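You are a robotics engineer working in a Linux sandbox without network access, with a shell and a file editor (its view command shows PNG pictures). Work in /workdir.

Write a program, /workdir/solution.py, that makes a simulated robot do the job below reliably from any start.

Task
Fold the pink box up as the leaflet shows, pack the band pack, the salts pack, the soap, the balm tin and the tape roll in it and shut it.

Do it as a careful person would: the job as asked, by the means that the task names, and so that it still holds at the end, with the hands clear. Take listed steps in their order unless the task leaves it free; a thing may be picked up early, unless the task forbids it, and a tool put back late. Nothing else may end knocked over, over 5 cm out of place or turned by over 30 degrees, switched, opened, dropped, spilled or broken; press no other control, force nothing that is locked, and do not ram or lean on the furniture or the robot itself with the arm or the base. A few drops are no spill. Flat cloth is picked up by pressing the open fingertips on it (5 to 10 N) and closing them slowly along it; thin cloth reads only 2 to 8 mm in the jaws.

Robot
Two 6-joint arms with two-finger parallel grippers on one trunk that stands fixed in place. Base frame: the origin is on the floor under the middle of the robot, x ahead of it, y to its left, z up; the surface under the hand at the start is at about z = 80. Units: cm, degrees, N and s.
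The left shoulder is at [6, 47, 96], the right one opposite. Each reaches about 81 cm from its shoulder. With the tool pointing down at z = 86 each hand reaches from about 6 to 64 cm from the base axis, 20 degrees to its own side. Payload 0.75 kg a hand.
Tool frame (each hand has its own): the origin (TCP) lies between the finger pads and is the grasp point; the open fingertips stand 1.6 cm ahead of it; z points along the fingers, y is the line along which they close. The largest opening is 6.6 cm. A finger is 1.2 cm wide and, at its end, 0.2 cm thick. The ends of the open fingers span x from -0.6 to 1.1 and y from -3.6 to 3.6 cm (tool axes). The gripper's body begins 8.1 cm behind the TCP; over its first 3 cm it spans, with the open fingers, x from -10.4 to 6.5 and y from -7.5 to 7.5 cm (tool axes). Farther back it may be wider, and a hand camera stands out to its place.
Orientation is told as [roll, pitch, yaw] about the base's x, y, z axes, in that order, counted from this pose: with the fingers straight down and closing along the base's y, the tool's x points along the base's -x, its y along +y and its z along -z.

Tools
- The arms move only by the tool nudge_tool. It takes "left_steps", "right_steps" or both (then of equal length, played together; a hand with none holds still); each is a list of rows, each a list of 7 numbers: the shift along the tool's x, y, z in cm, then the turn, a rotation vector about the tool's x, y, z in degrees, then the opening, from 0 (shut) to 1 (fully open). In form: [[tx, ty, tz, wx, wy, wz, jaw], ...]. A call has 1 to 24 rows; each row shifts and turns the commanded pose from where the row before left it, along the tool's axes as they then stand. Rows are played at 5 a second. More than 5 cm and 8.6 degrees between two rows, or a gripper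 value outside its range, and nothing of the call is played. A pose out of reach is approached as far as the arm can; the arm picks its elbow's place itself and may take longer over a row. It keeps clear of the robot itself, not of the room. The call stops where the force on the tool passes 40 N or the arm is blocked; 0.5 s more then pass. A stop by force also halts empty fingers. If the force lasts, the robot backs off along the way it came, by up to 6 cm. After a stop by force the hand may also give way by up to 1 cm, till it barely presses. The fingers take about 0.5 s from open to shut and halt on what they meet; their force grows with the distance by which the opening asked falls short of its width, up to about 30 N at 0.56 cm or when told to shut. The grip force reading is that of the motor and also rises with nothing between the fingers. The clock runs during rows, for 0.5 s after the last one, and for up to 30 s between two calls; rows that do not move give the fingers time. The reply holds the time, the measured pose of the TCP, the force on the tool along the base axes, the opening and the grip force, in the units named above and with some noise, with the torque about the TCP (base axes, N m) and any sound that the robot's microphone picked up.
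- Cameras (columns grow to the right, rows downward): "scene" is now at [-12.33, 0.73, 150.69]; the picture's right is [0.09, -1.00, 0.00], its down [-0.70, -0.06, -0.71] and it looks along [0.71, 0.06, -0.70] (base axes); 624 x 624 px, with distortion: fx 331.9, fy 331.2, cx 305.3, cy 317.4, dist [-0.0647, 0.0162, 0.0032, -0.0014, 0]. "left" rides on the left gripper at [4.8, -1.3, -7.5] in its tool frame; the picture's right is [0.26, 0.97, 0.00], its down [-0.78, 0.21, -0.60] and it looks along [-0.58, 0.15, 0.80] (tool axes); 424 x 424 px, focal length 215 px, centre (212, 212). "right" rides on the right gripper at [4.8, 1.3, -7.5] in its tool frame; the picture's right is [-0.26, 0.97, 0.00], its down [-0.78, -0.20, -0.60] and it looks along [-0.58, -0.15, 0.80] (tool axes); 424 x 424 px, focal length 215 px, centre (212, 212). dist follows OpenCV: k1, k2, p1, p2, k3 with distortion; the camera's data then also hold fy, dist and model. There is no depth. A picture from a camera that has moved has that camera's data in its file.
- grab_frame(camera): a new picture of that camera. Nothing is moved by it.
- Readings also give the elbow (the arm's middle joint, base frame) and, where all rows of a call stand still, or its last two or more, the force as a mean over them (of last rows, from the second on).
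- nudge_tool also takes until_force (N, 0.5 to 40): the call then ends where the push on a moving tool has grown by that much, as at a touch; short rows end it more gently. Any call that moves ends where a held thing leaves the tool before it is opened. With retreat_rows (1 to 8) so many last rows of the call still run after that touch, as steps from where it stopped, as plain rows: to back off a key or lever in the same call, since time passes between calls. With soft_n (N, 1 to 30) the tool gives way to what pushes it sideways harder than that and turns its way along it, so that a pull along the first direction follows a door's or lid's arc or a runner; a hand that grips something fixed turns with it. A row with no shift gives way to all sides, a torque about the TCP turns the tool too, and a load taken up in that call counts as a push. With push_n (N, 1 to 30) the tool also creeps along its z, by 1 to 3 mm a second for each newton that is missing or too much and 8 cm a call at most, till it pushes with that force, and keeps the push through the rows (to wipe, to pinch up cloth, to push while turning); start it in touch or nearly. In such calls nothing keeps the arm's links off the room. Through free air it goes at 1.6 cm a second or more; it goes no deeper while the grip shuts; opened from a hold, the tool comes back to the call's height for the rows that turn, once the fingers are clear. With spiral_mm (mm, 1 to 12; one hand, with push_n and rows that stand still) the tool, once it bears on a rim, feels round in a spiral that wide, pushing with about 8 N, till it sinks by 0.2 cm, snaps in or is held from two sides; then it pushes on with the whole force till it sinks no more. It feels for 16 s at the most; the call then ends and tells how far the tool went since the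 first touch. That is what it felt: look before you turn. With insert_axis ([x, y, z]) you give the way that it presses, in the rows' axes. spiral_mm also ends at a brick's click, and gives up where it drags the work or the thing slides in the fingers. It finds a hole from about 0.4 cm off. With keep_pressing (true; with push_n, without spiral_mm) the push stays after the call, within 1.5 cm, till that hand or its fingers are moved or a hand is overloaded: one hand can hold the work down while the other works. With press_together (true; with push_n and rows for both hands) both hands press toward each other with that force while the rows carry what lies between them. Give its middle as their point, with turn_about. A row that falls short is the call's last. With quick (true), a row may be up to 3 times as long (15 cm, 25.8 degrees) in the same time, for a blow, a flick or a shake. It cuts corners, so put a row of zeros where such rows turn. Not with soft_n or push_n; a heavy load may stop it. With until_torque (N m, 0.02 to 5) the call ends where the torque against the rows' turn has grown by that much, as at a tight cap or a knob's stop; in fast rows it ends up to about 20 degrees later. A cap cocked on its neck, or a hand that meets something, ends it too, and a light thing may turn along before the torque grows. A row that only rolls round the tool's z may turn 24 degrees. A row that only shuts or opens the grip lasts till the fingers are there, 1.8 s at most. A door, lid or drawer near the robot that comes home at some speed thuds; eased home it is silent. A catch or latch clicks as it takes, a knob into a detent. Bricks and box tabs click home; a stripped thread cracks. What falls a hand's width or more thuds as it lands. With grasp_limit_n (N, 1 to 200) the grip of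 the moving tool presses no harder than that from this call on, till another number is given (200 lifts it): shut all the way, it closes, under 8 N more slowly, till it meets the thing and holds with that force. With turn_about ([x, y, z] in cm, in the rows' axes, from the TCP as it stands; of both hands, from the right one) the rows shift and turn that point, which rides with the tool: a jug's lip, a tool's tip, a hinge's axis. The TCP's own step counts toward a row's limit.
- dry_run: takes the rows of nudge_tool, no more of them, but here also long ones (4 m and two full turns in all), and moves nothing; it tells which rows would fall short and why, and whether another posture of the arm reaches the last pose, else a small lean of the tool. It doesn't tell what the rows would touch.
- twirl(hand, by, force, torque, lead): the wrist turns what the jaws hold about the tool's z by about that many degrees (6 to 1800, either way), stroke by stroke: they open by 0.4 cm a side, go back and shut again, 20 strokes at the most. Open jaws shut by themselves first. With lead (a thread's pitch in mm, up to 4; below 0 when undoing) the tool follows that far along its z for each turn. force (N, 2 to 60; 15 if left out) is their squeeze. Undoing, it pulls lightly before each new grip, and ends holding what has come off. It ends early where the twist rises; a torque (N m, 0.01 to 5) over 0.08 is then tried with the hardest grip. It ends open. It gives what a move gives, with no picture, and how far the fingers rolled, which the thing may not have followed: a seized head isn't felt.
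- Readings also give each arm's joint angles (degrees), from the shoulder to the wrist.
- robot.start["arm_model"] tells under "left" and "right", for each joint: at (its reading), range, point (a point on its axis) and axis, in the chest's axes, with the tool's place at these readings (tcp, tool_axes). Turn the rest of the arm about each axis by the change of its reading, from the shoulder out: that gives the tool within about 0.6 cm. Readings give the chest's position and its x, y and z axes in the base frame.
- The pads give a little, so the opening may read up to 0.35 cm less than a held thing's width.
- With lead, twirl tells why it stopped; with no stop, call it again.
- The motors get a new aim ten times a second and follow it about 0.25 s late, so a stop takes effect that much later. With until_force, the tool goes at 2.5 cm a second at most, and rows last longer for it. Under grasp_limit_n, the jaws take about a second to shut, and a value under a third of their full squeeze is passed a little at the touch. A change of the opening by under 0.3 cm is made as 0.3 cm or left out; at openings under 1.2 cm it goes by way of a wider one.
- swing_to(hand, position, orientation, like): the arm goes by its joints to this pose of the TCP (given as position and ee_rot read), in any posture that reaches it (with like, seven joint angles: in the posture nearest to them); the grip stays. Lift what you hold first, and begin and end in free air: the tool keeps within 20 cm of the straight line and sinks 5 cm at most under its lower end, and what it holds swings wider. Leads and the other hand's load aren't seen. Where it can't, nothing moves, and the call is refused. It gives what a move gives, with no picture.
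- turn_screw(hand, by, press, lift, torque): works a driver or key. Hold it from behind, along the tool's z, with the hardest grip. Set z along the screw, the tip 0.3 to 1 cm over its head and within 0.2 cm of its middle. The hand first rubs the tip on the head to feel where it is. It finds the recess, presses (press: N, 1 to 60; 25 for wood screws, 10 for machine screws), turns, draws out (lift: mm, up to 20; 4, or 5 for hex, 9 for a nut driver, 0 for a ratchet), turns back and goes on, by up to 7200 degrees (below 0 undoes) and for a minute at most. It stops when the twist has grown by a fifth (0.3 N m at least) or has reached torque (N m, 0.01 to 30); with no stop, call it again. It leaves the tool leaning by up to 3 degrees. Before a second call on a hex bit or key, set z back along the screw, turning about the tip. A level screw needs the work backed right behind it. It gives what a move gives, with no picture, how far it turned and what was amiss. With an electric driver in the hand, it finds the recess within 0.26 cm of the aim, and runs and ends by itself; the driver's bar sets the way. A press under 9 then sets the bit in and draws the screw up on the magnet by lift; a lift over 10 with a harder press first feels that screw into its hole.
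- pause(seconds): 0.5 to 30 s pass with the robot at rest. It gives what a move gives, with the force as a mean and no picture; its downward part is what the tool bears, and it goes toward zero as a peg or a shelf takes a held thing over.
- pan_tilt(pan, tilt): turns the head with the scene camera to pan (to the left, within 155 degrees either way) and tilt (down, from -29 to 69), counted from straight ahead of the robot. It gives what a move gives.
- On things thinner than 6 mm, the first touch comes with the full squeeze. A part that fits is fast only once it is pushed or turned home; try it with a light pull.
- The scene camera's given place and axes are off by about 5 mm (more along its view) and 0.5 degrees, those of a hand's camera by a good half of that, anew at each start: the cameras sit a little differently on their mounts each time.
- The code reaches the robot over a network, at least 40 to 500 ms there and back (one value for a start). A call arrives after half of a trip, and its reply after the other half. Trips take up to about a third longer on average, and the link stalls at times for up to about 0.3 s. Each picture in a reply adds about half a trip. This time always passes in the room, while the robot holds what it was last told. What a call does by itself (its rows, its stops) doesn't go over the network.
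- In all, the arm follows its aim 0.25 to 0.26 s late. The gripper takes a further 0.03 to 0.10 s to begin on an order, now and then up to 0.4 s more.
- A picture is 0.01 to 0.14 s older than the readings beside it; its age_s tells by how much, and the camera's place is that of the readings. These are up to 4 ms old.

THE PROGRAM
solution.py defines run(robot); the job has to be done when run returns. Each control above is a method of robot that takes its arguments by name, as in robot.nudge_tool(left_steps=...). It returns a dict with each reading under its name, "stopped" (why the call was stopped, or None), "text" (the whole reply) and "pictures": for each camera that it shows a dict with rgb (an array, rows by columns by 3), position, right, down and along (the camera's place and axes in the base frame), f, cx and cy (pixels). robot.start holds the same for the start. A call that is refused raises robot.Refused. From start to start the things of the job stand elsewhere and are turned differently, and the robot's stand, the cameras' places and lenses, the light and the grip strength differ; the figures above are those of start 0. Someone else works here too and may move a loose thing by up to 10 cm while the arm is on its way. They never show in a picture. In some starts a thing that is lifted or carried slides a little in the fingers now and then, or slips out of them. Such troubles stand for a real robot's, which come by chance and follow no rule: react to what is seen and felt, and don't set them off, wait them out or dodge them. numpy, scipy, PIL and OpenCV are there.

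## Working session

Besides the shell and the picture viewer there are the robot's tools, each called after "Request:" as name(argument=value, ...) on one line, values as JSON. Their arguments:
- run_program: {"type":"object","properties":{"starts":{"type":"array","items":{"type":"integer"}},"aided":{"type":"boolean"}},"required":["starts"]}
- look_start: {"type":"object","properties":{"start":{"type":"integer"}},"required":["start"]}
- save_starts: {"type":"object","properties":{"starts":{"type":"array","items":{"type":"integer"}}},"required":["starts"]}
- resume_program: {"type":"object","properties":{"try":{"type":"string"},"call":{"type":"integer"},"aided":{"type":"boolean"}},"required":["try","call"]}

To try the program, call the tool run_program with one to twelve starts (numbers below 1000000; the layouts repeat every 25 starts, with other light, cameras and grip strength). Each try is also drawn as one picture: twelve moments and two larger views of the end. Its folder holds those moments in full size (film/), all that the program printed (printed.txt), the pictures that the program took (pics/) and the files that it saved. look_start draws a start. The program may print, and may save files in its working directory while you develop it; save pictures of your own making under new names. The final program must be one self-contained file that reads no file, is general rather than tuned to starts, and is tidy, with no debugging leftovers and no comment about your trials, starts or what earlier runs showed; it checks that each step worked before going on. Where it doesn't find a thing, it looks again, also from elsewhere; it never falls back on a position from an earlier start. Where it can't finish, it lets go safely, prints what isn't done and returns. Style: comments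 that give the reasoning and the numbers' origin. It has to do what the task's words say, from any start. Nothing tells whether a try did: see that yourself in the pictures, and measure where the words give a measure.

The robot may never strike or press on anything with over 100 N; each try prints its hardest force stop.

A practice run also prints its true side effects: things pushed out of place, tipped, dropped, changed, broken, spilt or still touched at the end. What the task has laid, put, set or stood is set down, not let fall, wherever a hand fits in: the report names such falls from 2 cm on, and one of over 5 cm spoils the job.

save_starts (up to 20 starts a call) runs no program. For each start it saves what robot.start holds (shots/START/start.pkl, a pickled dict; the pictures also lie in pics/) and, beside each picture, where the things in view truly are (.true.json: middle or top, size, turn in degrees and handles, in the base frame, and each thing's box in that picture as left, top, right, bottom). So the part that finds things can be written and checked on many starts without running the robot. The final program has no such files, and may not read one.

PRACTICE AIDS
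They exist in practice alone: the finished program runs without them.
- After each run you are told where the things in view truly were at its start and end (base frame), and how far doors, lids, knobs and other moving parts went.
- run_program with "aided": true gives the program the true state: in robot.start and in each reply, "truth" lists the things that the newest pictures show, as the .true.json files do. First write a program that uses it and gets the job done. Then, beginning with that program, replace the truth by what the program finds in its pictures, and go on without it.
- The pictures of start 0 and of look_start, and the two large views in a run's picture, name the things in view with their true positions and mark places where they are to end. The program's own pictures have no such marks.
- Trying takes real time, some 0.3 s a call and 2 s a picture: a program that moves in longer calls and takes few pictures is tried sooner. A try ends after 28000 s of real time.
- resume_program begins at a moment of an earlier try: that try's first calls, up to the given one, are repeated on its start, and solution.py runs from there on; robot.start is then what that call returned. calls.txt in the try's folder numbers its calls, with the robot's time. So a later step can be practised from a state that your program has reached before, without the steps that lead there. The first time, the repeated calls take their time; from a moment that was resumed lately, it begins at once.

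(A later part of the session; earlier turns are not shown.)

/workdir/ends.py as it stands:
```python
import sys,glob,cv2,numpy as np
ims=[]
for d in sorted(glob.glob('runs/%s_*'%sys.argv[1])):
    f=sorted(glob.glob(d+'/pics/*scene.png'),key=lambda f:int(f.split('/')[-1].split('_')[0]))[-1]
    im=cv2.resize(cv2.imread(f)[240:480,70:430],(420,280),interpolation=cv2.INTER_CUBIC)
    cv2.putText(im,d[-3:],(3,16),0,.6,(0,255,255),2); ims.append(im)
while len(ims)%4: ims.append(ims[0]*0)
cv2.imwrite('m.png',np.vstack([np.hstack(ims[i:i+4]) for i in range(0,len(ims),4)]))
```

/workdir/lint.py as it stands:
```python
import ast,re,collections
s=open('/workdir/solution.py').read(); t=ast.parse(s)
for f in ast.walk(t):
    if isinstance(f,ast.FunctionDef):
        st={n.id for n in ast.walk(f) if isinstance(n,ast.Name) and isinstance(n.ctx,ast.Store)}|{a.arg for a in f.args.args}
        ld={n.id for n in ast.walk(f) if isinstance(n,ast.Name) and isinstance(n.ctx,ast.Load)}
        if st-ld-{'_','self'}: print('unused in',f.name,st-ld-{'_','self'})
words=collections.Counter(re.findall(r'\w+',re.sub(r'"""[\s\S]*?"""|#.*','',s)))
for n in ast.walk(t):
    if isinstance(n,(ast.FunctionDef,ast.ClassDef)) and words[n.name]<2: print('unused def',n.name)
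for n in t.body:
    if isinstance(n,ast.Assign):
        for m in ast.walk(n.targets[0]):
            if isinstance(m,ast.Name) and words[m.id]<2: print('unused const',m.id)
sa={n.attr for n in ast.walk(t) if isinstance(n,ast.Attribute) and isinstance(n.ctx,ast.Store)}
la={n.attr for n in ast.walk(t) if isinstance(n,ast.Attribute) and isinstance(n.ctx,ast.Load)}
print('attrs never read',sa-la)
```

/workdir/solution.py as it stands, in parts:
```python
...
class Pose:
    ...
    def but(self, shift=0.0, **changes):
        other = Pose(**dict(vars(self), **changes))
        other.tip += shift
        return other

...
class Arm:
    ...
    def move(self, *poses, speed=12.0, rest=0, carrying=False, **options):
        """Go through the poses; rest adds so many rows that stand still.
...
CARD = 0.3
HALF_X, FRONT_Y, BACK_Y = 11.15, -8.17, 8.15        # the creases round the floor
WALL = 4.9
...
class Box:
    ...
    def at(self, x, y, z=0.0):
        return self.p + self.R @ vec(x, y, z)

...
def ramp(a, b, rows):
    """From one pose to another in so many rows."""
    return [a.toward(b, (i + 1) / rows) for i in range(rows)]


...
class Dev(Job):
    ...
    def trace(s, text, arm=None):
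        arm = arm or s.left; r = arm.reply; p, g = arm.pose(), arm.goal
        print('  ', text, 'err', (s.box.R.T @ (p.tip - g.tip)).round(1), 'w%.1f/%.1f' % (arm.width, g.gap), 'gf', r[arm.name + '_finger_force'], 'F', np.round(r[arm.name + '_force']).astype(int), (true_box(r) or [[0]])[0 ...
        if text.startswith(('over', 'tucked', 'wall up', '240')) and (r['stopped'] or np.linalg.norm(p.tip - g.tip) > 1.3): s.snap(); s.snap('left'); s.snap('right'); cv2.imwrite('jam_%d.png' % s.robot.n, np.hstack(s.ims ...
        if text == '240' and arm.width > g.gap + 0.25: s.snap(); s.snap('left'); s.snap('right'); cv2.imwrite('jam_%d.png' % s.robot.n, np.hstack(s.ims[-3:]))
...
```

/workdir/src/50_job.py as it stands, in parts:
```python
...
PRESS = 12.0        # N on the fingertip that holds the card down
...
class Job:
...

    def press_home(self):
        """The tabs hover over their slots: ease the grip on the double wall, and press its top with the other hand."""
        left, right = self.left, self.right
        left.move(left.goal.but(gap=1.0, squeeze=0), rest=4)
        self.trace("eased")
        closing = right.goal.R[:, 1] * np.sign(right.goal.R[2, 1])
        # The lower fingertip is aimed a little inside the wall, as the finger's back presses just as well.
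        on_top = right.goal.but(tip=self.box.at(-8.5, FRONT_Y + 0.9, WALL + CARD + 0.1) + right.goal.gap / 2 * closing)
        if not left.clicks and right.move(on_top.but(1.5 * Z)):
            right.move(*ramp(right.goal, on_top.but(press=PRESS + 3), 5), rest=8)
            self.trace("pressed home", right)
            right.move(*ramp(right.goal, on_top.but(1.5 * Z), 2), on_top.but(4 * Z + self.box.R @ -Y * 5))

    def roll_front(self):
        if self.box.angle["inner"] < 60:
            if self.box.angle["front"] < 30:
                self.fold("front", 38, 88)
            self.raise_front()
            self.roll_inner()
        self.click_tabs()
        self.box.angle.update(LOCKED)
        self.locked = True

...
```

```bash
cd /workdir && for d in runs/129_*; do echo "== $d"; grep -E "Trying" $d/printed.txt; sed -n '/   240/,$p' $d/printed.txt | grep -v '^ *$' | grep -vE "look|saved|snap|DONE|sync|top pressed" | uniq | sed 's/frontE[-+]=[0-9]* *//g' | cut -c1-130; done
```

```text
== runs/129_start518
Trying to fold in the near ears: the box has crept away.
   240 err [ 0.  -0.2  0.1] w3.1/3.1 gf 3.0 F [0 1 6] [39.8, 22.8] side+=91 inner=57 front=89 top=98
   presqueezed err [ 0.  -0.2  0.1] w2.7/3.1 gf 19.6 F [ 6 -4 10] [39.8, 22.8] side+=91 inner=63 front=89 top=96
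   squeezed 3 err [ 0.1 -0.2  0.2] w1.1/1.2 gf 14.1 F [-2  1  3] [39.7, 22.6] side+=91 front=90 inner=108 top=70 
   upright err [ 0.  -0.2  0.1] w0.8/1.0 gf 22.7 F [-12   9   0] [39.7, 22.7] side+=91 front=90 inner=109 top=71 
   eased err [ 0.  -0.1  0.1] w0.8/1.0 gf 25.8 F [ 3 -2 -4] [39.7, 22.8] side+=91 front=90 inner=109 top=71 
   SOUND 428 heard: click, click
   pressed home err [-0.2 -0.3 -0.3] w3.8/4.0 gf 0.1 F [ 0  2 22] [39.7, 22.8] side+=91 inner=84 front=90 top=95
== runs/129_start529
Trying to fold in the near ears: the box has crept away.
   240 err [-0.  -0.2  0.6] w3.1/3.1 gf 2.4 F [ 4 -3  9] [40.1, 21.8] side+=91 inner=53 front=90 top=99 backE+=74
   presqueezed err [-0.  -0.2  0.5] w2.7/3.1 gf 18.4 F [-2  0  8] [40.0, 21.9] side+=91 inner=59 front=90 top=98 backE+=74
   squeezed 3 err [0.1 0.3 0.5] w2.5/1.2 gf 26.2 F [-12  10   5] [40.1, 21.5] side+=91 inner=63 front=89 top=96 backE+=74
   squeezed 3 err [0.1 0.2 0.5] w2.3/1.2 gf 28.7 F [-11   9   4] [40.1, 21.5] side+=91 inner=68 front=89 top=92 backE+=74
   squeezed 3 err [0.1 0.  0.5] w2.0/1.2 gf 25.2 F [-5  5  6] [40.1, 21.5] side+=91 inner=82 front=89 backE+=74
   squeezed 3 err [-0.  -0.2  0.5] w0.9/1.2 gf 22.9 F [1 1 4] [39.9, 21.8] side+=91 inner=108 front=90 top=72 backE+=74
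   upright err [-0.1 -0.1  0.4] w0.8/1.0 gf 21.9 F [-10   7   1] [39.8, 21.9] front=90 inner=107 side+=91 top=73 backE+=74
   SOUND 406 heard: click, click
   eased err [-0.2  0.   0. ] w1.0/1.0 gf 1.7 F [-8  6  1] [39.8, 22.0] front=90 inner=94 side+=91 top=85 backE+=74
== runs/129_start534
Trying to fold in the near ears: the box has crept away.
   240 err [-0.1 -0.2  0.3] w3.1/3.1 gf 3.1 F [ 4 -4  7] [39.6, 21.6] inner=56 front=90 top=99
   presqueezed err [-0.1 -0.2  0.2] w2.8/3.1 gf 19.5 F [-2  1 10] [39.5, 21.7] inner=61 front=89 top=97
   squeezed 3 err [-0.  -0.   0.3] w2.1/1.2 gf 27.2 F [0 1 4] [39.5, 21.1] inner=82 front=89 
   squeezed 3 err [-0.1 -0.2  0.3] w0.9/1.2 gf 20.4 F [-8  7  2] [39.4, 21.5] front=90 inner=108 top=72 
   upright err [-0.1 -0.1  0.1] w0.8/1.0 gf 19.7 F [-13  10   0] [39.2, 21.6] front=90 inner=107 top=73 
   SOUND 394 heard: click, click
   eased err [ 0.  -0.1  0.1] w1.1/1.0 gf 0.4 F [-12   9   2] [39.2, 21.6] front=90 inner=96 
== runs/129_start543
Trying to fold in the near ears: the box has crept away.
   240 err [-0.2 -0.5  0.2] w3.1/3.1 gf 4.7 F [ 2 -4  7] [40.0, 22.0] inner=57 front=89 top=98
   presqueezed err [-0.2 -0.4 -0.1] w2.7/3.1 gf 19.7 F [ 1 -1 11] [39.9, 22.2] inner=64 front=89 top=96
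   squeezed 3 err [-0.2 -0.1 -0. ] w1.1/1.2 gf 14.2 F [-7  4  4] [39.8, 22.2] front=90 inner=107 top=70 
   upright err [-0.2 -0.1 -0.2] w0.8/1.0 gf 25.6 F [-12   9   2] [39.7, 22.3] front=90 inner=109 top=71 
   eased err [ 0.2 -0.1  0.7] w1.0/1.0 gf 3.1 F [ 7 -5  0] [40.0, 22.3] inner=109 front=90 top=70 
   pressed home err [-0.2 -0.3 -0.3] w3.8/4.0 gf 0.0 F [ 6 12 22] [40.0, 22.3] inner=108 front=90 top=70
   tab err [-0.1 -0.   0. ] w0.8/1.0 gf 32.8 F [0 2 8] [39.9, 22.4] inner=107 top=73
   SOUND 421 heard: click, click
== runs/129_start546
Trying to fold in the near ears: the box has crept away.
   240 err [-0.2  0.1 -0.1] w3.1/3.1 gf 3.1 F [-2  2  8] [39.7, 22.6] inner=56 front=90 top=99
   presqueezed err [-0.2 -0.  -0. ] w2.7/3.1 gf 28.6 F [-5  4  8] [39.6, 22.6] inner=63 front=89 top=97
   squeezed 3 err [-0.   0.1 -0.1] w1.3/1.2 gf 16.7 F [-9  6  3] [39.7, 22.4] front=90 inner=105 top=70 
   upright err [-0.1  0.1 -0.3] w0.8/1.0 gf 21.7 F [-9  8  1] [39.6, 22.8] front=90 inner=109 top=71 
   eased err [-0.  -0.1  0.6] w1.0/1.0 gf 2.6 F [ 3 -2  1] [39.7, 22.5] inner=109 front=90 top=70 
   pressed home err [-0.5 -0.1 -0. ] w3.7/4.0 gf 0.1 F [ 5  9 24] [39.7, 22.5] inner=108 front=90 top=70
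   tab err [-0.   0.1  0.2] w0.8/1.0 gf 31.2 F [ 0  0 11] [39.7, 22.4] inner=108 top=73
   SOUND 376 heard: click, click
== runs/129_start547
Trying to fold up the far side: the box has crept away.
Trying to fold in the near ears: the box has crept away.
   240 err [ 0. -0. -0.] w3.1/3.1 gf 2.7 F [ 1 -2  7] [39.7, 22.0] inner=56 front=90 top=99
   presqueezed err [-0.1 -0.1 -0.1] w2.7/3.1 gf 18.8 F [-7  5  6] [39.6, 22.1] inner=62 front=89 top=97
   squeezed 3 err [0.2 0.1 0.1] w1.1/1.2 gf 15.2 F [-10   8   1] [39.7, 21.8] front=90 inner=107 top=70 
   upright err [ 0.2  0.1 -0. ] w0.8/1.0 gf 20.6 F [-13   9   0] [39.6, 21.9] front=90 inner=108 top=72 
   eased err [0.1 0.1 0.4] w1.0/1.0 gf 2.4 F [ 0  0 -1] [39.5, 21.9] front=90 inner=109 top=70 
   pressed home err [-0.4 -0.2  0.1] w3.8/4.0 gf 0.1 F [ 5 10 24] [39.5, 21.9] front=90 inner=109 top=70
   tab err [0.1 0.1 0.2] w0.8/1.0 gf 31.9 F [ 2  0 13] [39.7, 22.1] inner=107 top=74
   SOUND 445 heard: click, click
== runs/129_start548
Trying to fold up the far side: the box has crept away.
Trying to fold in the near ears: the box has crept away.
   240 err [-0.2 -0.  -0.2] w3.1/3.1 gf 2.3 F [ 4 -3 14] [39.6, 23.9] top=98 front=89 inner=58
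   presqueezed err [-0.2 -0.1 -0.1] w2.7/3.1 gf 23.2 F [-1  1 12] [39.6, 23.9] top=97 front=89 inner=63
   squeezed 3 err [-0.2  0.1 -0.2] w1.5/1.2 gf 24.5 F [-5  5  8] [39.5, 23.6] inner=102 front=89 top=72 
   squeezed 3 err [-0.3 -0.1 -0.2] w0.9/1.2 gf 21.7 F [-6  6  5] [39.3, 23.6] front=90 inner=108 top=72 
   upright err [-0.4 -0.1 -0.4] w0.8/1.0 gf 20.6 F [-10   7   3] [39.1, 23.6] front=90 inner=108 top=73 
   SOUND 418 heard: click, click
   eased err [-0.   0.2 -0.1] w1.0/1.0 gf 2.6 F [ 1 -1 -6] [39.2, 23.8] front=90 inner=95 top=85 
== runs/129_start549
Trying to fold in the near ears: the box has crept away.
   240 err [ 0.  -0.2  0.2] w3.1/3.1 gf 3.0 F [-3  2  7] [39.6, 22.1] side+=92 inner=55 front=90 top=99 backE+=75
   presqueezed err [-0.  -0.2  0.1] w2.7/3.1 gf 19.1 F [ 7 -6 16] [39.6, 22.2] side+=92 inner=60 front=90 top=98 backE+=75
   squeezed 3 err [ 0.1 -0.1  0.4] w2.0/1.2 gf 25.6 F [-6  4  3] [39.7, 21.7] side+=92 inner=84 front=89 top=82 backE+=75
   squeezed 3 err [ 0.  -0.2  0.3] w0.9/1.2 gf 20.1 F [-4  3  2] [39.6, 22.1] front=90 inner=108 side+=92 top=72 backE+=75
   upright err [ 0.  -0.1  0.1] w0.8/1.0 gf 33.1 F [-12  11   0] [39.6, 22.3] front=90 inner=108 side+=92 top=72 backE+=75
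   eased err [-0.3  0.1 -0.2] w1.0/1.0 gf 3.4 F [-4  3  2] [39.5, 22.4] front=90 inner=109 side+=92 top=70 backE+=75
   pressed home err [-0.2 -0.5 -0.6] w3.8/4.0 gf 0.0 F [ 5 12 21] [39.5, 22.4] front=90 inner=109 side+=92 top=70 backE+=75
   tab err [ 0.1  0.2 -0. ] w0.8/1.0 gf 32.7 F [ 1  1 10] [39.7, 22.7] inner=108 top=72 backE+=74
   SOUND 397 heard: click, click
```

```bash
cd /workdir && python3 - <<'EOF'
import re
s = open('src/50_job.py').read()
a = s.index('    def press_home(self):'); b = s.index('    def roll_front(self):')
s = s[:a] + '''    def press_home(self):
        """The grip holds the tabs over their slots: the other hand presses the top while it lets go."""
        left, right = self.left, self.right
        closing = right.goal.R[:, 1] * np.sign(right.goal.R[2, 1])
        # The lower fingertip is aimed a little inside the wall, as the finger's back presses just as well.
        lower = self.box.at(-8.5, FRONT_Y + 0.9, WALL + CARD + 0.1)
        on_top = right.goal.but(tip=lower + right.goal.gap / 2 * closing)
        if right.move(on_top.but(1.5 * Z)):
            right.move(*ramp(right.goal, on_top.but(press=PRESS + 2), 5), rest=8)
            self.trace("pressed home", right)
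            left.move(left.goal.but(gap=3.5, squeeze=0), rest=4)
            self.trace("let go")
        right.move(*ramp(right.goal, on_top.but(1.5 * Z), 2), on_top.but(4 * Z + self.box.R @ -Y * 5))

''' + s[b:]
open('src/50_job.py', 'w').write(s)
EOF
python3 final.py; python3 lint.py; wc solution.py; cp solution.py final_v3.py; diff final_v2.py final_v3.py; python3 ends.py 118
```

```text
2220 lines
unused def run
attrs never read set()
  2220  14860 113542 solution.py
1581c1581
<         # Squeezed till its tabs bear on the floor, the wall cannot spring back while the hand tilts.
---
>         # Squeezed till its tabs bear on the floor, the wall cannot spring back as the other hand leaves.
1586,1592c1586,1594
<         # That takes a push at the very edge, slanting upward, and some seconds.
<         for slant in (14, -4, 20, -10, 14):
<             # A tight grip would tilt the box along, and a rising fingertip would take the edge up with it.
<             left.move(cage(foot, tilt, press=3), cage(foot, slant, press=3), speed=3)
<             tilt, pose = slant, cage(vec(-0.8, 0.5), slant, squeeze=0.7)
<             left.move(pose.but(gap=max(pose.gap, 0.9)), rest=4)
<             for _ in range(4 if slant > 0 else 1):
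---
>         # That takes a push at the very edge, and some seconds. An upward slant helps, but too
>         # much of it unfolds the top crease and jams the wall, so it is added bit by bit.
>         for slant in (3, 9, 15, 0, 20):
>             if slant != tilt:
>                 # A tight grip would tilt the box along, and a rising fingertip would take the edge up with it.
>                 left.move(cage(foot, tilt, press=3), cage(foot, slant, press=3), speed=3)
>             tilt = slant
>             left.move(cage(vec(-0.8, 0.5), tilt, squeeze=0.7), rest=4)
>             for _ in range(4):
1598c1600,1602
<         left.move(cage(vec(-0.8, 0.9), 0, squeeze=0.9), speed=3, rest=8)
---
>         left.move(cage(vec(-0.8, 0.7), 0, squeeze=0.9), speed=3, rest=8)
>         if left.width < 1.3 and not left.clicks + right.clicks:
>             self.press_home()
1608a1613,1624
> 
>     def press_home(self):
>         """The grip holds the tabs over their slots: the other hand presses the top while it lets go."""
>         left, right = self.left, self.right
>         closing = right.goal.R[:, 1] * np.sign(right.goal.R[2, 1])
>         # The lower fingertip is aimed a little inside the wall, as the finger's back presses just as well.
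>         lower = self.box.at(-8.5, FRONT_Y + 0.9, WALL + CARD + 0.1)
>         on_top = right.goal.but(tip=lower + right.goal.gap / 2 * closing)
>         if right.move(on_top.but(1.5 * Z)):
>             right.move(*ramp(right.goal, on_top.but(press=PRESS + 2), 5), rest=8)
>             left.move(left.goal.but(gap=3.5, squeeze=0), rest=4)
>         right.move(*ramp(right.goal, on_top.but(1.5 * Z), 2), on_top.but(4 * Z + self.box.R @ -Y * 5))
```

View /workdir/m.png

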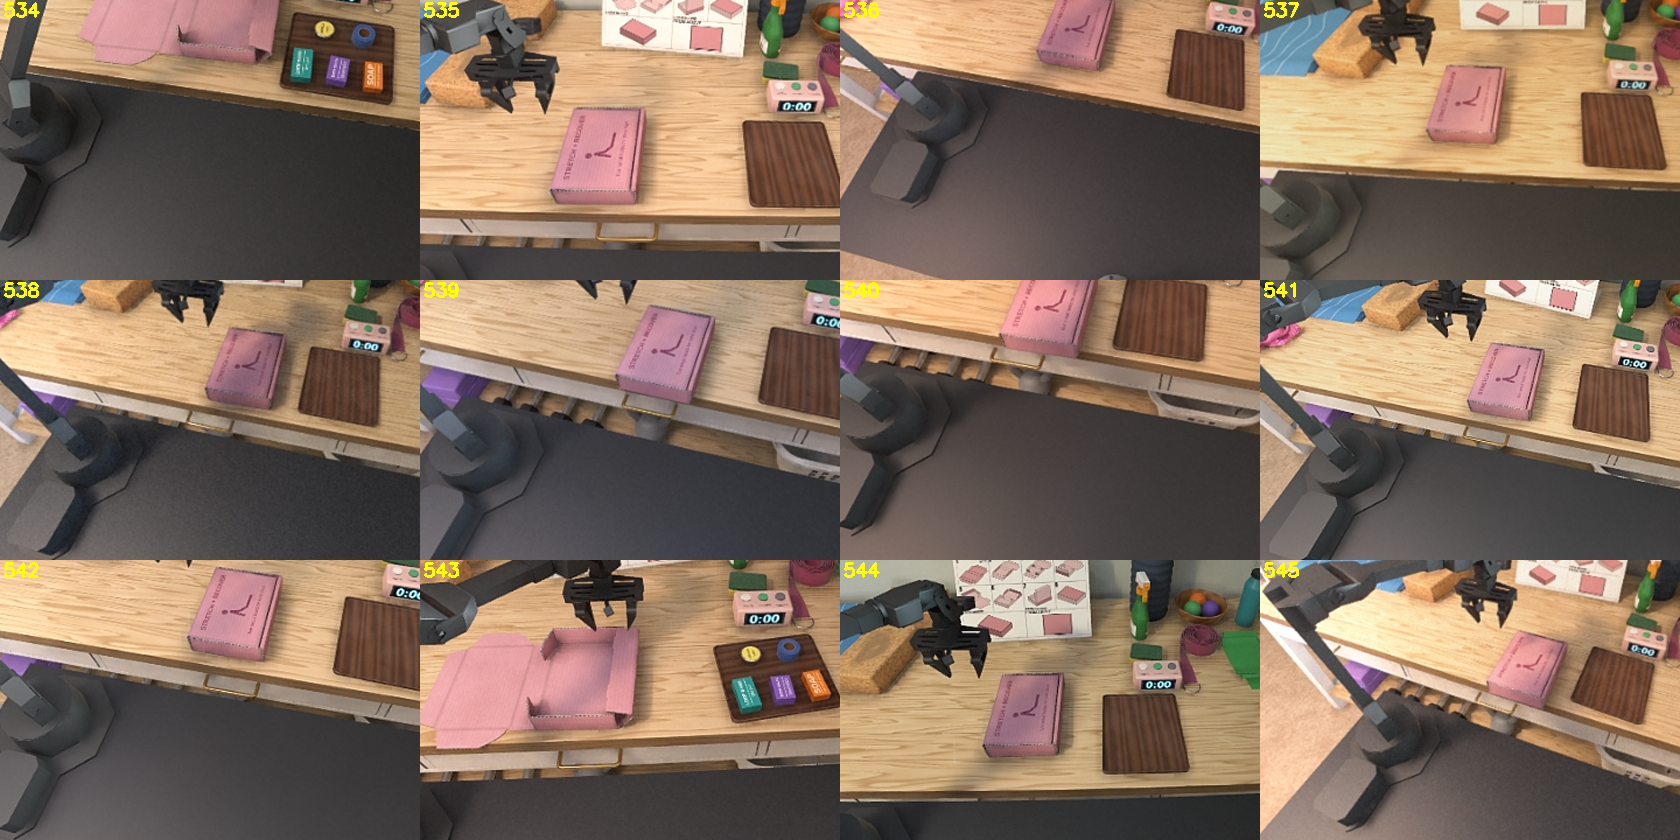

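Request:
run_program(starts=[550,551,552,553,554,555,556,557,558,559,560,561])

```text
start 550: the program ran to its end; ended at 1347 s after 732 calls; force stops 0; side effects: none; picture: runs/130_start550/film.png
truly, at the start (base frame, cm): pink box middle [44.4, 25.4, 80.1], turned -34.0 degrees; band pack middle [42.6, -4.0, 81.5], turned -84.0 degrees; pink box inside top [44.5, 25.6, 80.3], turned -34.0 degrees; salts pack middle [35.2, -4.2, 81.6], turned -91.0 degrees; soap middle [27.9, -4.6, 81.3], turned -85.0 degrees; balm tin middle [39.6, -13.9, 81.3], turned -87.0 degrees; tape roll middle [31.1, -14.4, 81.6], turned -87.0 degrees; dark goods tray middle [35.4, -9.0, 80.5], turned -87.0 degrees; add key middle [53.1, -10.5, 85.9], slid to -0.0 (shut 0.0, open 0.2); start key middle [53.1, -14.5, 85.9], slid to -0.0 (shut 0.0, open 0.2); clear key middle [53.1, -18.5, 85.9], slid to -0.0 (shut 0.0, open 0.2); hold timer middle [52.5, -14.5, 82.9], turned -90.0 degrees; pink box left front ear middle [27.1, 24.0, 80.1], turned to -0.0 degrees (shut 90.0, open 0.0); pink box front wall middle [38.5, 16.6, 80.1], turned to -0.0 degrees (shut 90.0, open 0.0); pink box left side middle [33.0, 33.0, 80.1], turned to 0.0 degrees (shut 90.0, open 0.0); pink box wall top middle [37.0, 14.3, 80.1], turned to -0.0 degrees (shut 90.0, open 0.0)
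truly, at the end (base frame, cm): pink box inside top [40.3, 20.2, 80.3], turned 0.0 degrees; pink box back wall middle [40.2, 28.3, 82.6], turned to 87.6 degrees (shut 90.0, open 0.0); pink box lid middle [40.3, 20.8, 84.7], turned to 94.8 degrees (shut 90.0, open 0.0); pink box left side middle [29.1, 20.1, 82.6], turned to 90.6 degrees (shut 90.0, open 0.0); pink box wall top middle [40.3, 12.2, 85.0], turned to 94.9 degrees (shut 90.0, open 0.0); pink box right side middle [51.4, 20.1, 82.6], turned to 89.8 degrees (shut 90.0, open 0.0); pink box lid flap middle [40.3, 13.1, 82.4], turned to 84.8 degrees (shut 90.0, open 0.0); pink box inner wall middle [40.3, 12.6, 82.6], turned to 84.3 degrees (shut 90.0, open 0.0); pink box front wall middle [40.3, 11.9, 82.6], turned to 89.4 degrees (shut 90.0, open 0.0); middle bench drawer middle [45.0, 25.0, 66.8], slid to 0.0 (shut 0.0, open 36.0); strap ring middle [49.7, -24.5, 80.2], turned 0.0 degrees; clear key middle [53.1, -18.5, 85.9], slid to -0.0 (shut 0.0, open 0.2); start key middle [53.1, -14.5, 85.9], slid to -0.0 (shut 0.0, open 0.2); dark goods tray middle [36.2, -9.0, 80.5], turned -88.0 degrees; hold timer middle [52.5, -14.5, 82.9], turned -90.0 degrees; add key middle [53.1, -10.5, 85.9], slid to -0.0 (shut 0.0, open 0.2)
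truly, parts that move: add key slides from 0 (shut) to 2 (open) mm: -0 at the start, -0 to -0 on the way, -0 at the end; start key slides from 0 (shut) to 2 (open) mm: -0 at the start, -0 to -0 on the way, -0 at the end; clear key slides from 0 (shut) to 2 (open) mm: -0 at the start, -0 to -0 on the way, -0 at the end; pink box left front ear turns from 90 (shut) to 0 (open) degrees: -0 at the start, -39.2 to 148.2 on the way, 89.6 at the end; pink box front wall turns from 90 (shut) to 0 (open) degrees: -0 at the start, -0.3 to 90.7 on the way, 89.4 at the end; pink box left side turns from 90 (shut) to 0 (open) degrees: 0 at the start, 0 to 149.3 on the way, 90.6 at the end; pink box wall top turns from 90 (shut) to 0 (open) degrees: -0 at the start, -0 to 138.1 on the way, 94.9 at the end; pink box inner wall turns from 90 (shut) to 0 (open) degrees: -0 at the start, -1.2 to 108.9 on the way, 84.3 at the end
Trying to fold in the near ears: the box has crept away.
The box is folded, packed and shut.

start 551: the program ran to its end; ended at 1278 s after 734 calls; force stops 0; side effects: none; picture: runs/130_start551/film.png
truly, at the start (base frame, cm): pink box middle [46.9, 27.0, 80.1], turned 32.0 degrees; band pack middle [43.5, 0.6, 81.5], turned -87.0 degrees; pink box inside top [46.8, 27.2, 80.3], turned 32.0 degrees; salts pack middle [36.1, 0.8, 81.6], turned -94.0 degrees; soap middle [28.8, 0.7, 81.3], turned -88.0 degrees; balm tin middle [40.0, -9.2, 81.3], turned -90.0 degrees; tape roll middle [31.5, -9.2, 81.6], turned -90.0 degrees; pink box left side middle [35.4, 19.9, 80.1], turned to 0.0 degrees (shut 90.0, open 0.0); pink box left back ear middle [29.8, 28.9, 80.1], turned to 0.0 degrees (shut 90.0, open 0.0); dark goods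 tray middle [36.0, -4.0, 80.5], turned -90.0 degrees; pink box left front ear middle [41.0, 10.7, 80.1], turned to -0.0 degrees (shut 90.0, open 0.0); pink box back wall middle [41.3, 36.1, 80.1], turned to -0.0 degrees (shut 90.0, open 0.0); pink box left lid wing middle [25.2, 38.3, 80.1], turned to 0.0 degrees (shut 90.0, open 0.0); pink box front wall middle [52.5, 18.0, 80.1], turned to -0.0 degrees (shut 90.0, open 0.0); start key middle [53.1, -9.5, 85.9], slid to -0.0 (shut 0.0, open 0.2); add key middle [53.1, -5.5, 85.9], slid to -0.0 (shut 0.0, open 0.2)
truly, at the end (base frame, cm): pink box inside top [40.1, 22.3, 80.3], turned 1.0 degrees; pink box back wall middle [40.0, 30.4, 82.6], turned to 87.6 degrees (shut 90.0, open 0.0); pink box lid middle [40.1, 22.9, 84.8], turned to 93.9 degrees (shut 90.0, open 0.0); pink box left side middle [28.9, 22.0, 82.6], turned to 90.1 degrees (shut 90.0, open 0.0); pink box wall top middle [40.2, 14.3, 85.0], turned to 92.2 degrees (shut 90.0, open 0.0); pink box right side middle [51.2, 22.3, 82.6], turned to 89.5 degrees (shut 90.0, open 0.0); pink box lid flap middle [40.1, 15.1, 82.6], turned to 85.8 degrees (shut 90.0, open 0.0); pink box inner wall middle [40.2, 14.7, 82.6], turned to 87.0 degrees (shut 90.0, open 0.0); pink box front wall middle [40.2, 14.0, 82.6], turned to 89.4 degrees (shut 90.0, open 0.0); middle bench drawer middle [45.0, 30.0, 66.8], slid to 0.0 (shut 0.0, open 36.0); strap ring middle [49.7, -19.5, 80.2], turned 0.0 degrees; clear key middle [53.1, -13.5, 85.9], slid to -0.0 (shut 0.0, open 0.2); start key middle [53.1, -9.5, 85.9], slid to -0.0 (shut 0.0, open 0.2); hold timer middle [52.5, -9.5, 82.9], turned -90.0 degrees; dark goods tray middle [36.1, -4.0, 80.5], turned -90.0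 degrees; resistance band middle [62.6, -40.4, 80.2], its own corners [[49.7, -48.5, 80.0], [69.0, -44.5, 80.5], [68.4, -32.8, 80.3], [49.1, -36.7, 80.0]], 29% lying open
truly, parts that move: pink box left side turns from 90 (shut) to 0 (open) degrees: 0 at the start, 0 to 150.8 on the way, 90.1 at the end; pink box left back ear turns from 90 (shut) to 0 (open) degrees: 0 at the start, -45 to 159.1 on the way, 89.4 at the end; pink box left front ear turns from 90 (shut) to 0 (open) degrees: -0 at the start, -45 to 148.9 on the way, 89.6 at the end; pink box back wall turns from 90 (shut) to 0 (open) degrees: -0 at the start, -1.1 to 90.6 on the way, 87.6 at the end; pink box left lid wing turns from 90 (shut) to 0 (open) degrees: 0 at the start, 0 to 165.4 on the way, 96.9 at the end; pink box front wall turns from 90 (shut) to 0 (open) degrees: -0 at the start, -0.4 to 91.5 on the way, 89.4 at the end; start key slides from 0 (shut) to 2 (open) mm: -0 at the start, -0 to -0 on the way, -0 at the end; add key slides from 0 (shut) to 2 (open) mm: -0 at the start, -0 to -0 on the way, -0 at the end
Trying to fold up the far side: the box has crept away.
Trying to fold in the near ears: the box has crept away.
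The box is folded, packed and shut.

start 552: the program ran to its end; ended at 1612 s after 865 calls; force stops 0; side effects: none; picture: runs/130_start552/film.png
truly, at the start (base frame, cm): pink box middle [44.6, 24.4, 80.1], turned 1.0 degrees; band pack middle [53.5, -4.4, 81.5], turned -87.0 degrees; pink box inside top [44.6, 24.6, 80.3], turned 1.0 degrees; salts pack middle [46.1, -4.2, 81.6], turned -94.0 degrees; soap middle [38.8, -4.3, 81.3], turned -88.0 degrees; balm tin middle [50.0, -14.2, 81.3], turned -90.0 degrees; tape roll middle [41.5, -14.2, 81.6], turned -90.0 degrees; dark goods tray middle [46.0, -9.0, 80.5], turned -90.0 degrees; pink box left front ear middle [31.2, 13.4, 80.1], turned to -0.0 degrees (shut 90.0, open 0.0); pink box left side middle [31.0, 24.1, 80.1], turned to -0.0 degrees (shut 90.0, open 0.0); pink box front wall middle [44.8, 13.8, 80.1], turned to -0.0 degrees (shut 90.0, open 0.0); pink box wall top middle [44.9, 11.0, 80.1], turned to -0.0 degrees (shut 90.0, open 0.0); pink box inner wall middle [44.9, 8.2, 80.1], turned to -0.0 degrees (shut 90.0, open 0.0); pink box left back ear middle [30.8, 34.7, 80.1], turned to 0.0 degrees (shut 90.0, open 0.0); pink box back wall middle [44.4, 35.0, 80.1], turned to -0.0 degrees (shut 90.0, open 0.0); start key middle [63.1, -14.5, 85.9], slid to -0.0 (shut 0.0, open 0.2)
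truly, at the end (base frame, cm): pink box inside top [40.3, 21.2, 80.3], turned 2.0 degrees; pink box back wall middle [40.0, 29.3, 82.6], turned to 87.7 degrees (shut 90.0, open 0.0); pink box lid middle [40.3, 21.7, 84.7], turned to 94.8 degrees (shut 90.0, open 0.0); pink box left side middle [29.2, 20.6, 82.6], turned to 91.5 degrees (shut 90.0, open 0.0); pink box wall top middle [40.6, 13.2, 85.0], turned to 92.5 degrees (shut 90.0, open 0.0); pink box right side middle [51.5, 21.5, 82.6], turned to 89.7 degrees (shut 90.0, open 0.0); pink box lid flap middle [40.6, 14.0, 82.4], turned to 84.9 degrees (shut 90.0, open 0.0); pink box inner wall middle [40.6, 13.6, 82.6], turned to 86.7 degrees (shut 90.0, open 0.0); pink box front wall middle [40.6, 12.8, 82.6], turned to 89.4 degrees (shut 90.0, open 0.0); middle bench drawer middle [55.0, 25.0, 66.8], slid to 0.0 (shut 0.0, open 36.0); dark goods tray middle [46.0, -9.0, 80.5], turned -90.0 degrees; strap ring middle [59.7, -24.5, 80.2], turned 0.0 degrees; clear key middle [63.1, -18.5, 85.9], slid to -0.0 (shut 0.0, open 0.2); start key middle [63.1, -14.5, 85.9], slid to -0.0 (shut 0.0, open 0.2); hold timer middle [62.5, -14.5, 82.9], turned -90.0 degrees
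truly, parts that move: pink box left front ear turns from 90 (shut) to 0 (open) degrees: -0 at the start, -44.2 to 148.5 on the way, 89.6 at the end; pink box left side turns from 90 (shut) to 0 (open) degrees: -0 at the start, -0 to 150.5 on the way, 91.5 at the end; pink box front wall turns from 90 (shut) to 0 (open) degrees: -0 at the start, -0.2 to 90.6 on the way, 89.4 at the end; pink box wall top turns from 90 (shut) to 0 (open) degrees: -0 at the start, -0.2 to 146 on the way, 92.5 at the end; pink box inner wall turns from 90 (shut) to 0 (open) degrees: -0 at the start, -2.6 to 108.9 on the way, 86.7 at the end; pink box left back ear turns from 90 (shut) to 0 (open) degrees: 0 at the start, -44.2 to 168.7 on the way, 90.9 at the end; pink box back wall turns from 90 (shut) to 0 (open) degrees: -0 at the start, -1.1 to 90.7 on the way, 87.7 at the end; start key slides from 0 (shut) to 2 (open) mm: -0 at the start, -0 to -0 on the way, -0 at the end
Trying to fold in the near ears: the box has crept away.
Trying to fold up the flap: the box has crept away.
The box is folded, packed and shut.

start 553: the program ran to its end; ended at 1448 s after 757 calls; force stops 2, the hardest at 46 N; side effects: none; picture: runs/130_start553/film.png
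truly, at the start (base frame, cm): pink box middle [44.5, 36.3, 80.1], turned -7.0 degrees; band pack middle [48.5, 5.6, 81.5], turned -87.0 degrees; pink box inside top [44.6, 36.5, 80.3], turned -7.0 degrees; salts pack middle [41.1, 5.8, 81.6], turned -94.0 degrees; soap middle [33.8, 5.7, 81.3], turned -88.0 degrees; balm tin middle [45.0, -4.2, 81.3], turned -90.0 degrees; tape roll middle [36.5, -4.2, 81.6], turned -90.0 degrees; dark goods tray middle [41.0, 1.0, 80.5], turned -90.0 degrees; add key middle [58.1, -0.5, 85.9], slid to -0.0 (shut 0.0, open 0.2); start key middle [58.1, -4.5, 85.9], slid to -0.0 (shut 0.0, open 0.2); clear key middle [58.1, -8.5, 85.9], slid to -0.0 (shut 0.0, open 0.2); hold timer middle [57.5, -4.5, 82.9], turned -90.0 degrees; pink box inner wall middle [42.4, 20.3, 80.1], turned to -0.0 degrees (shut 90.0, open 0.0); strap ring middle [54.7, -14.5, 80.2], turned 0.0 degrees; pink box wall top middle [42.8, 23.0, 80.1], turned to -0.0 degrees (shut 90.0, open 0.0); pink box left front ear middle [29.7, 27.4, 80.1], turned to -0.0 degrees (shut 90.0, open 0.0)
truly, at the end (base frame, cm): pink box inside top [40.3, 27.0, 80.3], turned 0.0 degrees; pink box back wall middle [40.2, 35.0, 82.6], turned to 87.7 degrees (shut 90.0, open 0.0); pink box lid middle [40.3, 27.5, 84.7], turned to 94.8 degrees (shut 90.0, open 0.0); pink box left side middle [29.1, 26.7, 82.6], turned to 90.1 degrees (shut 90.0, open 0.0); pink box wall top middle [40.3, 18.9, 85.0], turned to 92.2 degrees (shut 90.0, open 0.0); pink box right side middle [51.4, 26.9, 82.6], turned to 89.7 degrees (shut 90.0, open 0.0); pink box lid flap middle [40.3, 19.8, 82.4], turned to 84.9 degrees (shut 90.0, open 0.0); pink box inner wall middle [40.3, 19.3,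 82.6], turned to 87.0 degrees (shut 90.0, open 0.0); pink box front wall middle [40.3, 18.6, 82.6], turned to 89.4 degrees (shut 90.0, open 0.0); middle bench drawer middle [50.0, 35.0, 66.8], slid to 0.0 (shut 0.0, open 36.0); dark goods tray middle [41.0, 1.0, 80.5], turned -90.0 degrees; strap ring middle [54.7, -14.5, 80.2], turned 0.0 degrees; clear key middle [58.1, -8.5, 85.9], slid to -0.0 (shut 0.0, open 0.2); right bench drawer middle [50.0, -39.7, 66.8], slid to 0.0 (shut 0.0, open 36.0); add key middle [58.1, -0.5, 85.9], slid to -0.0 (shut 0.0, open 0.2)
truly, parts that move: add key slides from 0 (shut) to 2 (open) mm: -0 at the start, -0 to -0 on the way, -0 at the end; start key slides from 0 (shut) to 2 (open) mm: -0 at the start, -0 to -0 on the way, -0 at the end; clear key slides from 0 (shut) to 2 (open) mm: -0 at the start, -0 to -0 on the way, -0 at the end; pink box inner wall turns from 90 (shut) to 0 (open) degrees: -0 at the start, -1.3 to 109.6 on the way, 87 at the end; pink box wall top turns from 90 (shut) to 0 (open) degrees: -0 at the start, -0 to 143.8 on the way, 92.2 at the end; pink box left front ear turns from 90 (shut) to 0 (open) degrees: -0 at the start, -42.3 to 144.3 on the way, 89.6 at the end; pink box left side turns from 90 (shut) to 0 (open) degrees: 0 at the start, 0 to 150 on the way, 90.1 at the end; pink box front wall turns from 90 (shut) to 0 (open) degrees: -0 at the start, -0.3 to 90.5 on the way, 89.4 at the end
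Trying to fold in the far ears: the box has crept away.
Trying to pack the goods: the salts pack slipped out.
The box is folded, packed and shut.

start 554: the program ran to its end; ended at 1400 s after 707 calls; force stops 2, the hardest at 47 N; side effects: none; picture: runs/130_start554/film.png
truly, at the start (base frame, cm): pink box middle [51.1, 28.3, 80.1], turned -13.0 degrees; band pack middle [52.9, 1.3, 81.5], turned -87.0 degrees; pink box inside top [51.1, 28.5, 80.3], turned -13.0 degrees; salts pack middle [45.5, 1.4, 81.6], turned -94.0 degrees; soap middle [38.2, 1.3, 81.3], turned -88.0 degrees; balm tin middle [49.4, -8.6, 81.3], turned -90.0 degrees; tape roll middle [40.9, -8.6, 81.6], turned -90.0 degrees; dark goods tray middle [45.4, -3.4, 80.5], turned -90.0 degrees; pink box left front ear middle [35.4, 20.9, 80.1], turned to -0.0 degrees (shut 90.0, open 0.0); start key middle [63.1, -9.5, 85.9], slid to -0.0 (shut 0.0, open 0.2); clear key middle [63.1, -13.5, 85.9], slid to -0.0 (shut 0.0, open 0.2); add key middle [63.1, -5.5, 85.9], slid to -0.0 (shut 0.0, open 0.2); pink box left side middle [37.8, 31.3, 80.1], turned to 0.0 degrees (shut 90.0, open 0.0); hold timer middle [62.5, -9.5, 82.9], turned -90.0 degrees; pink box inner wall middle [47.5, 12.6, 80.1], turned to -0.0 degrees (shut 90.0, open 0.0); pink box wall top middle [48.1, 15.2, 80.1], turned to -0.0 degrees (shut 90.0, open 0.0)
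truly, at the end (base frame, cm): pink box inside top [39.9, 21.5, 80.3], turned 0.0 degrees; pink box back wall middle [39.8, 29.6, 82.6], turned to 87.6 degrees (shut 90.0, open 0.0); pink box lid middle [39.9, 22.0, 84.9], turned to 93.6 degrees (shut 90.0, open 0.0); pink box left lid wing middle [29.4, 21.7, 83.0], turned to 95.8 degrees (shut 90.0, open 0.0); pink box left side middle [28.7, 21.2, 82.6], turned to 89.4 degrees (shut 90.0, open 0.0); pink box wall top middle [39.9, 13.5, 85.1], turned to 89.7 degrees (shut 90.0, open 0.0); pink box right side middle [51.0, 21.4, 82.6], turned to 89.8 degrees (shut 90.0, open 0.0); pink box lid flap middle [39.9, 14.3, 82.7], turned to 86.1 degrees (shut 90.0, open 0.0); pink box inner wall middle [39.9, 13.9, 82.7], turned to 89.5 degrees (shut 90.0, open 0.0); pink box front wall middle [39.9, 13.1, 82.6], turned to 89.4 degrees (shut 90.0, open 0.0); middle bench drawer middle [55.0, 30.0, 66.8], slid to 0.0 (shut 0.0, open 36.0); dark goods tray middle [44.9, -2.0, 80.5], turned -89.0 degrees; strap ring middle [59.7, -19.5, 80.2], turned 0.0 degrees; clear key middle [63.1, -13.5, 85.9], slid to -0.0 (shut 0.0, open 0.2)
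truly, parts that move: pink box left front ear turns from 90 (shut) to 0 (open) degrees: -0 at the start, -45.4 to 150.8 on the way, 89.6 at the end; start key slides from 0 (shut) to 2 (open) mm: -0 at the start, -0 to -0 on the way, -0 at the end; clear key slides from 0 (shut) to 2 (open) mm: -0 at the start, -0 to -0 on the way, -0 at the end; add key slides from 0 (shut) to 2 (open) mm: -0 at the start, -0 to -0 on the way, -0 at the end; pink box left side turns from 90 (shut) to 0 (open) degrees: 0 at the start, 0 to 150.9 on the way, 89.4 at the end; pink box inner wall turns from 90 (shut) to 0 (open) degrees: -0 at the start, -0.8 to 109.5 on the way, 89.5 at the end; pink box wall top turns from 90 (shut) to 0 (open) degrees: -0 at the start, -0 to 148.2 on the way, 89.7 at the end; pink box front wall turns from 90 (shut) to 0 (open) degrees: -0 at the start, -0.4 to 90.7 on the way, 89.4 at the end
Trying to fold in the near ears: the box has crept away.
The box is folded, packed and shut.

start 555: the program ran to its end; ended at 1324 s after 736 calls; force stops 1, the hardest at 40 N; side effects: none; picture: runs/130_start555/film.png
truly, at the start (base frame, cm): pink box middle [41.3, 26.7, 80.1], turned 3.0 degrees; band pack middle [43.5, -4.4, 81.5], turned -87.0 degrees; pink box inside top [41.3, 26.9, 80.3], turned 3.0 degrees; salts pack middle [36.1, -4.2, 81.6], turned -94.0 degrees; soap middle [28.8, -4.3, 81.3], turned -88.0 degrees; balm tin middle [40.0, -14.2, 81.3], turned -90.0 degrees; tape roll middle [31.5, -14.2, 81.6], turned -90.0 degrees; dark goods tray middle [36.0, -9.0, 80.5], turned -90.0 degrees; start key middle [53.1, -14.5, 85.9], slid to -0.0 (shut 0.0, open 0.2); add key middle [53.1, -10.5, 85.9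], slid to -0.0 (shut 0.0, open 0.2); clear key middle [53.1, -18.5, 85.9], slid to -0.0 (shut 0.0, open 0.2); hold timer middle [52.5, -14.5, 82.9], turned -90.0 degrees; strap ring middle [49.7, -24.5, 80.2], turned 0.0 degrees; pink box inner wall middle [42.2, 10.6, 80.1], turned to -0.0 degrees (shut 90.0, open 0.0); pink box left front ear middle [28.3, 15.2, 80.1], turned to -0.0 degrees (shut 90.0, open 0.0); pink box left side middle [27.7, 25.9, 80.1], turned to 0.0 degrees (shut 90.0, open 0.0)
truly, at the end (base frame, cm): pink box inside top [40.0, 21.8, 80.3], turned 1.0 degrees; pink box back wall middle [39.9, 29.9, 82.6], turned to 87.6 degrees (shut 90.0, open 0.0); pink box lid middle [40.0, 22.4, 84.7], turned to 94.8 degrees (shut 90.0, open 0.0); pink box left side middle [29.0, 21.5, 82.6], turned to 91.5 degrees (shut 90.0, open 0.0); pink box wall top middle [40.2, 13.8, 85.0], turned to 94.9 degrees (shut 90.0, open 0.0); pink box right side middle [51.2, 21.8, 82.6], turned to 89.8 degrees (shut 90.0, open 0.0); pink box lid flap middle [40.2, 14.6, 82.4], turned to 84.9 degrees (shut 90.0, open 0.0); pink box inner wall middle [40.2, 14.2, 82.6], turned to 84.3 degrees (shut 90.0, open 0.0); pink box front wall middle [40.2, 13.5, 82.6], turned to 89.4 degrees (shut 90.0, open 0.0); middle bench drawer middle [45.0, 25.0, 66.8], slid to 0.0 (shut 0.0, open 36.0); strap ring middle [49.7, -24.5, 80.2], turned 0.0 degrees; clear key middle [53.1, -18.5, 85.9], slid to -0.0 (shut 0.0, open 0.2); start key middle [53.1, -14.5, 85.9], slid to -0.0 (shut 0.0, open 0.2); dark goods tray middle [36.1, -9.2, 80.5], turned -90.0 degrees; hold timer middle [52.5, -14.5, 82.9], turned -90.0 degrees; add key middle [53.1, -10.5, 85.9], slid to -0.0 (shut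 0.0, open 0.2)
truly, parts that move: start key slides from 0 (shut) to 2 (open) mm: -0 at the start, -0 to -0 on the way, -0 at the end; add key slides from 0 (shut) to 2 (open) mm: -0 at the start, -0 to -0 on the way, -0 at the end; clear key slides from 0 (shut) to 2 (open) mm: -0 at the start, -0 to -0 on the way, -0 at the end; pink box inner wall turns from 90 (shut) to 0 (open) degrees: -0 at the start, -1.3 to 108.1 on the way, 84.3 at the end; pink box left front ear turns from 90 (shut) to 0 (open) degrees: -0 at the start, -34.7 to 145.6 on the way, 89.6 at the end; pink box left side turns from 90 (shut) to 0 (open) degrees: 0 at the start, 0 to 148.2 on the way, 91.5 at the end; pink box front wall turns from 90 (shut) to 0 (open) degrees: -0 at the start, -0.1 to 90.5 on the way, 89.4 at the end; pink box wall top turns from 90 (shut) to 0 (open) degrees: -0 at the start, -0.1 to 143.7 on the way, 94.9 at the end
The box is folded, packed and shut.

start 556: the program ran to its end; ended at 1571 s after 841 calls; force stops 1, the hardest at 45 N; side effects: none; picture: runs/130_start556/film.png
truly, at the start (base frame, cm): pink box middle [40.3, 20.1, 80.1], turned -32.0 degrees; band pack middle [30.2, -11.8, 81.5], turned -6.0 degrees; pink box inside top [40.4, 20.2, 80.3], turned -32.0 degrees; salts pack middle [28.8, -19.1, 81.6], turned -13.0 degrees; soap middle [27.7, -26.3, 81.3], turned -7.0 degrees; balm tin middle [39.3, -16.8, 81.3], turned -9.0 degrees; tape roll middle [37.9, -25.2, 81.6], turned -9.0 degrees; pink box inner wall middle [31.6, 6.5, 80.1], turned to -0.0 degrees (shut 90.0, open 0.0); pink box wall top middle [33.1, 8.8, 80.1], turned to -0.0 degrees (shut 90.0, open 0.0); clear key middle [53.1, -18.5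, 85.9], slid to -0.0 (shut 0.0, open 0.2); pink box front wall middle [34.6, 11.1, 80.1], turned to -0.0 degrees (shut 90.0, open 0.0); dark goods tray middle [33.5, -19.9, 80.5], turned -9.0 degrees; pink box left front ear middle [23.0, 18.3, 80.1], turned to -0.0 degrees (shut 90.0, open 0.0); start key middle [53.1, -14.5, 85.9], slid to -0.0 (shut 0.0, open 0.2); strap ring middle [49.7, -24.5, 80.2], turned 0.0 degrees; add key middle [53.1, -10.5, 85.9], slid to -0.0 (shut 0.0, open 0.2)
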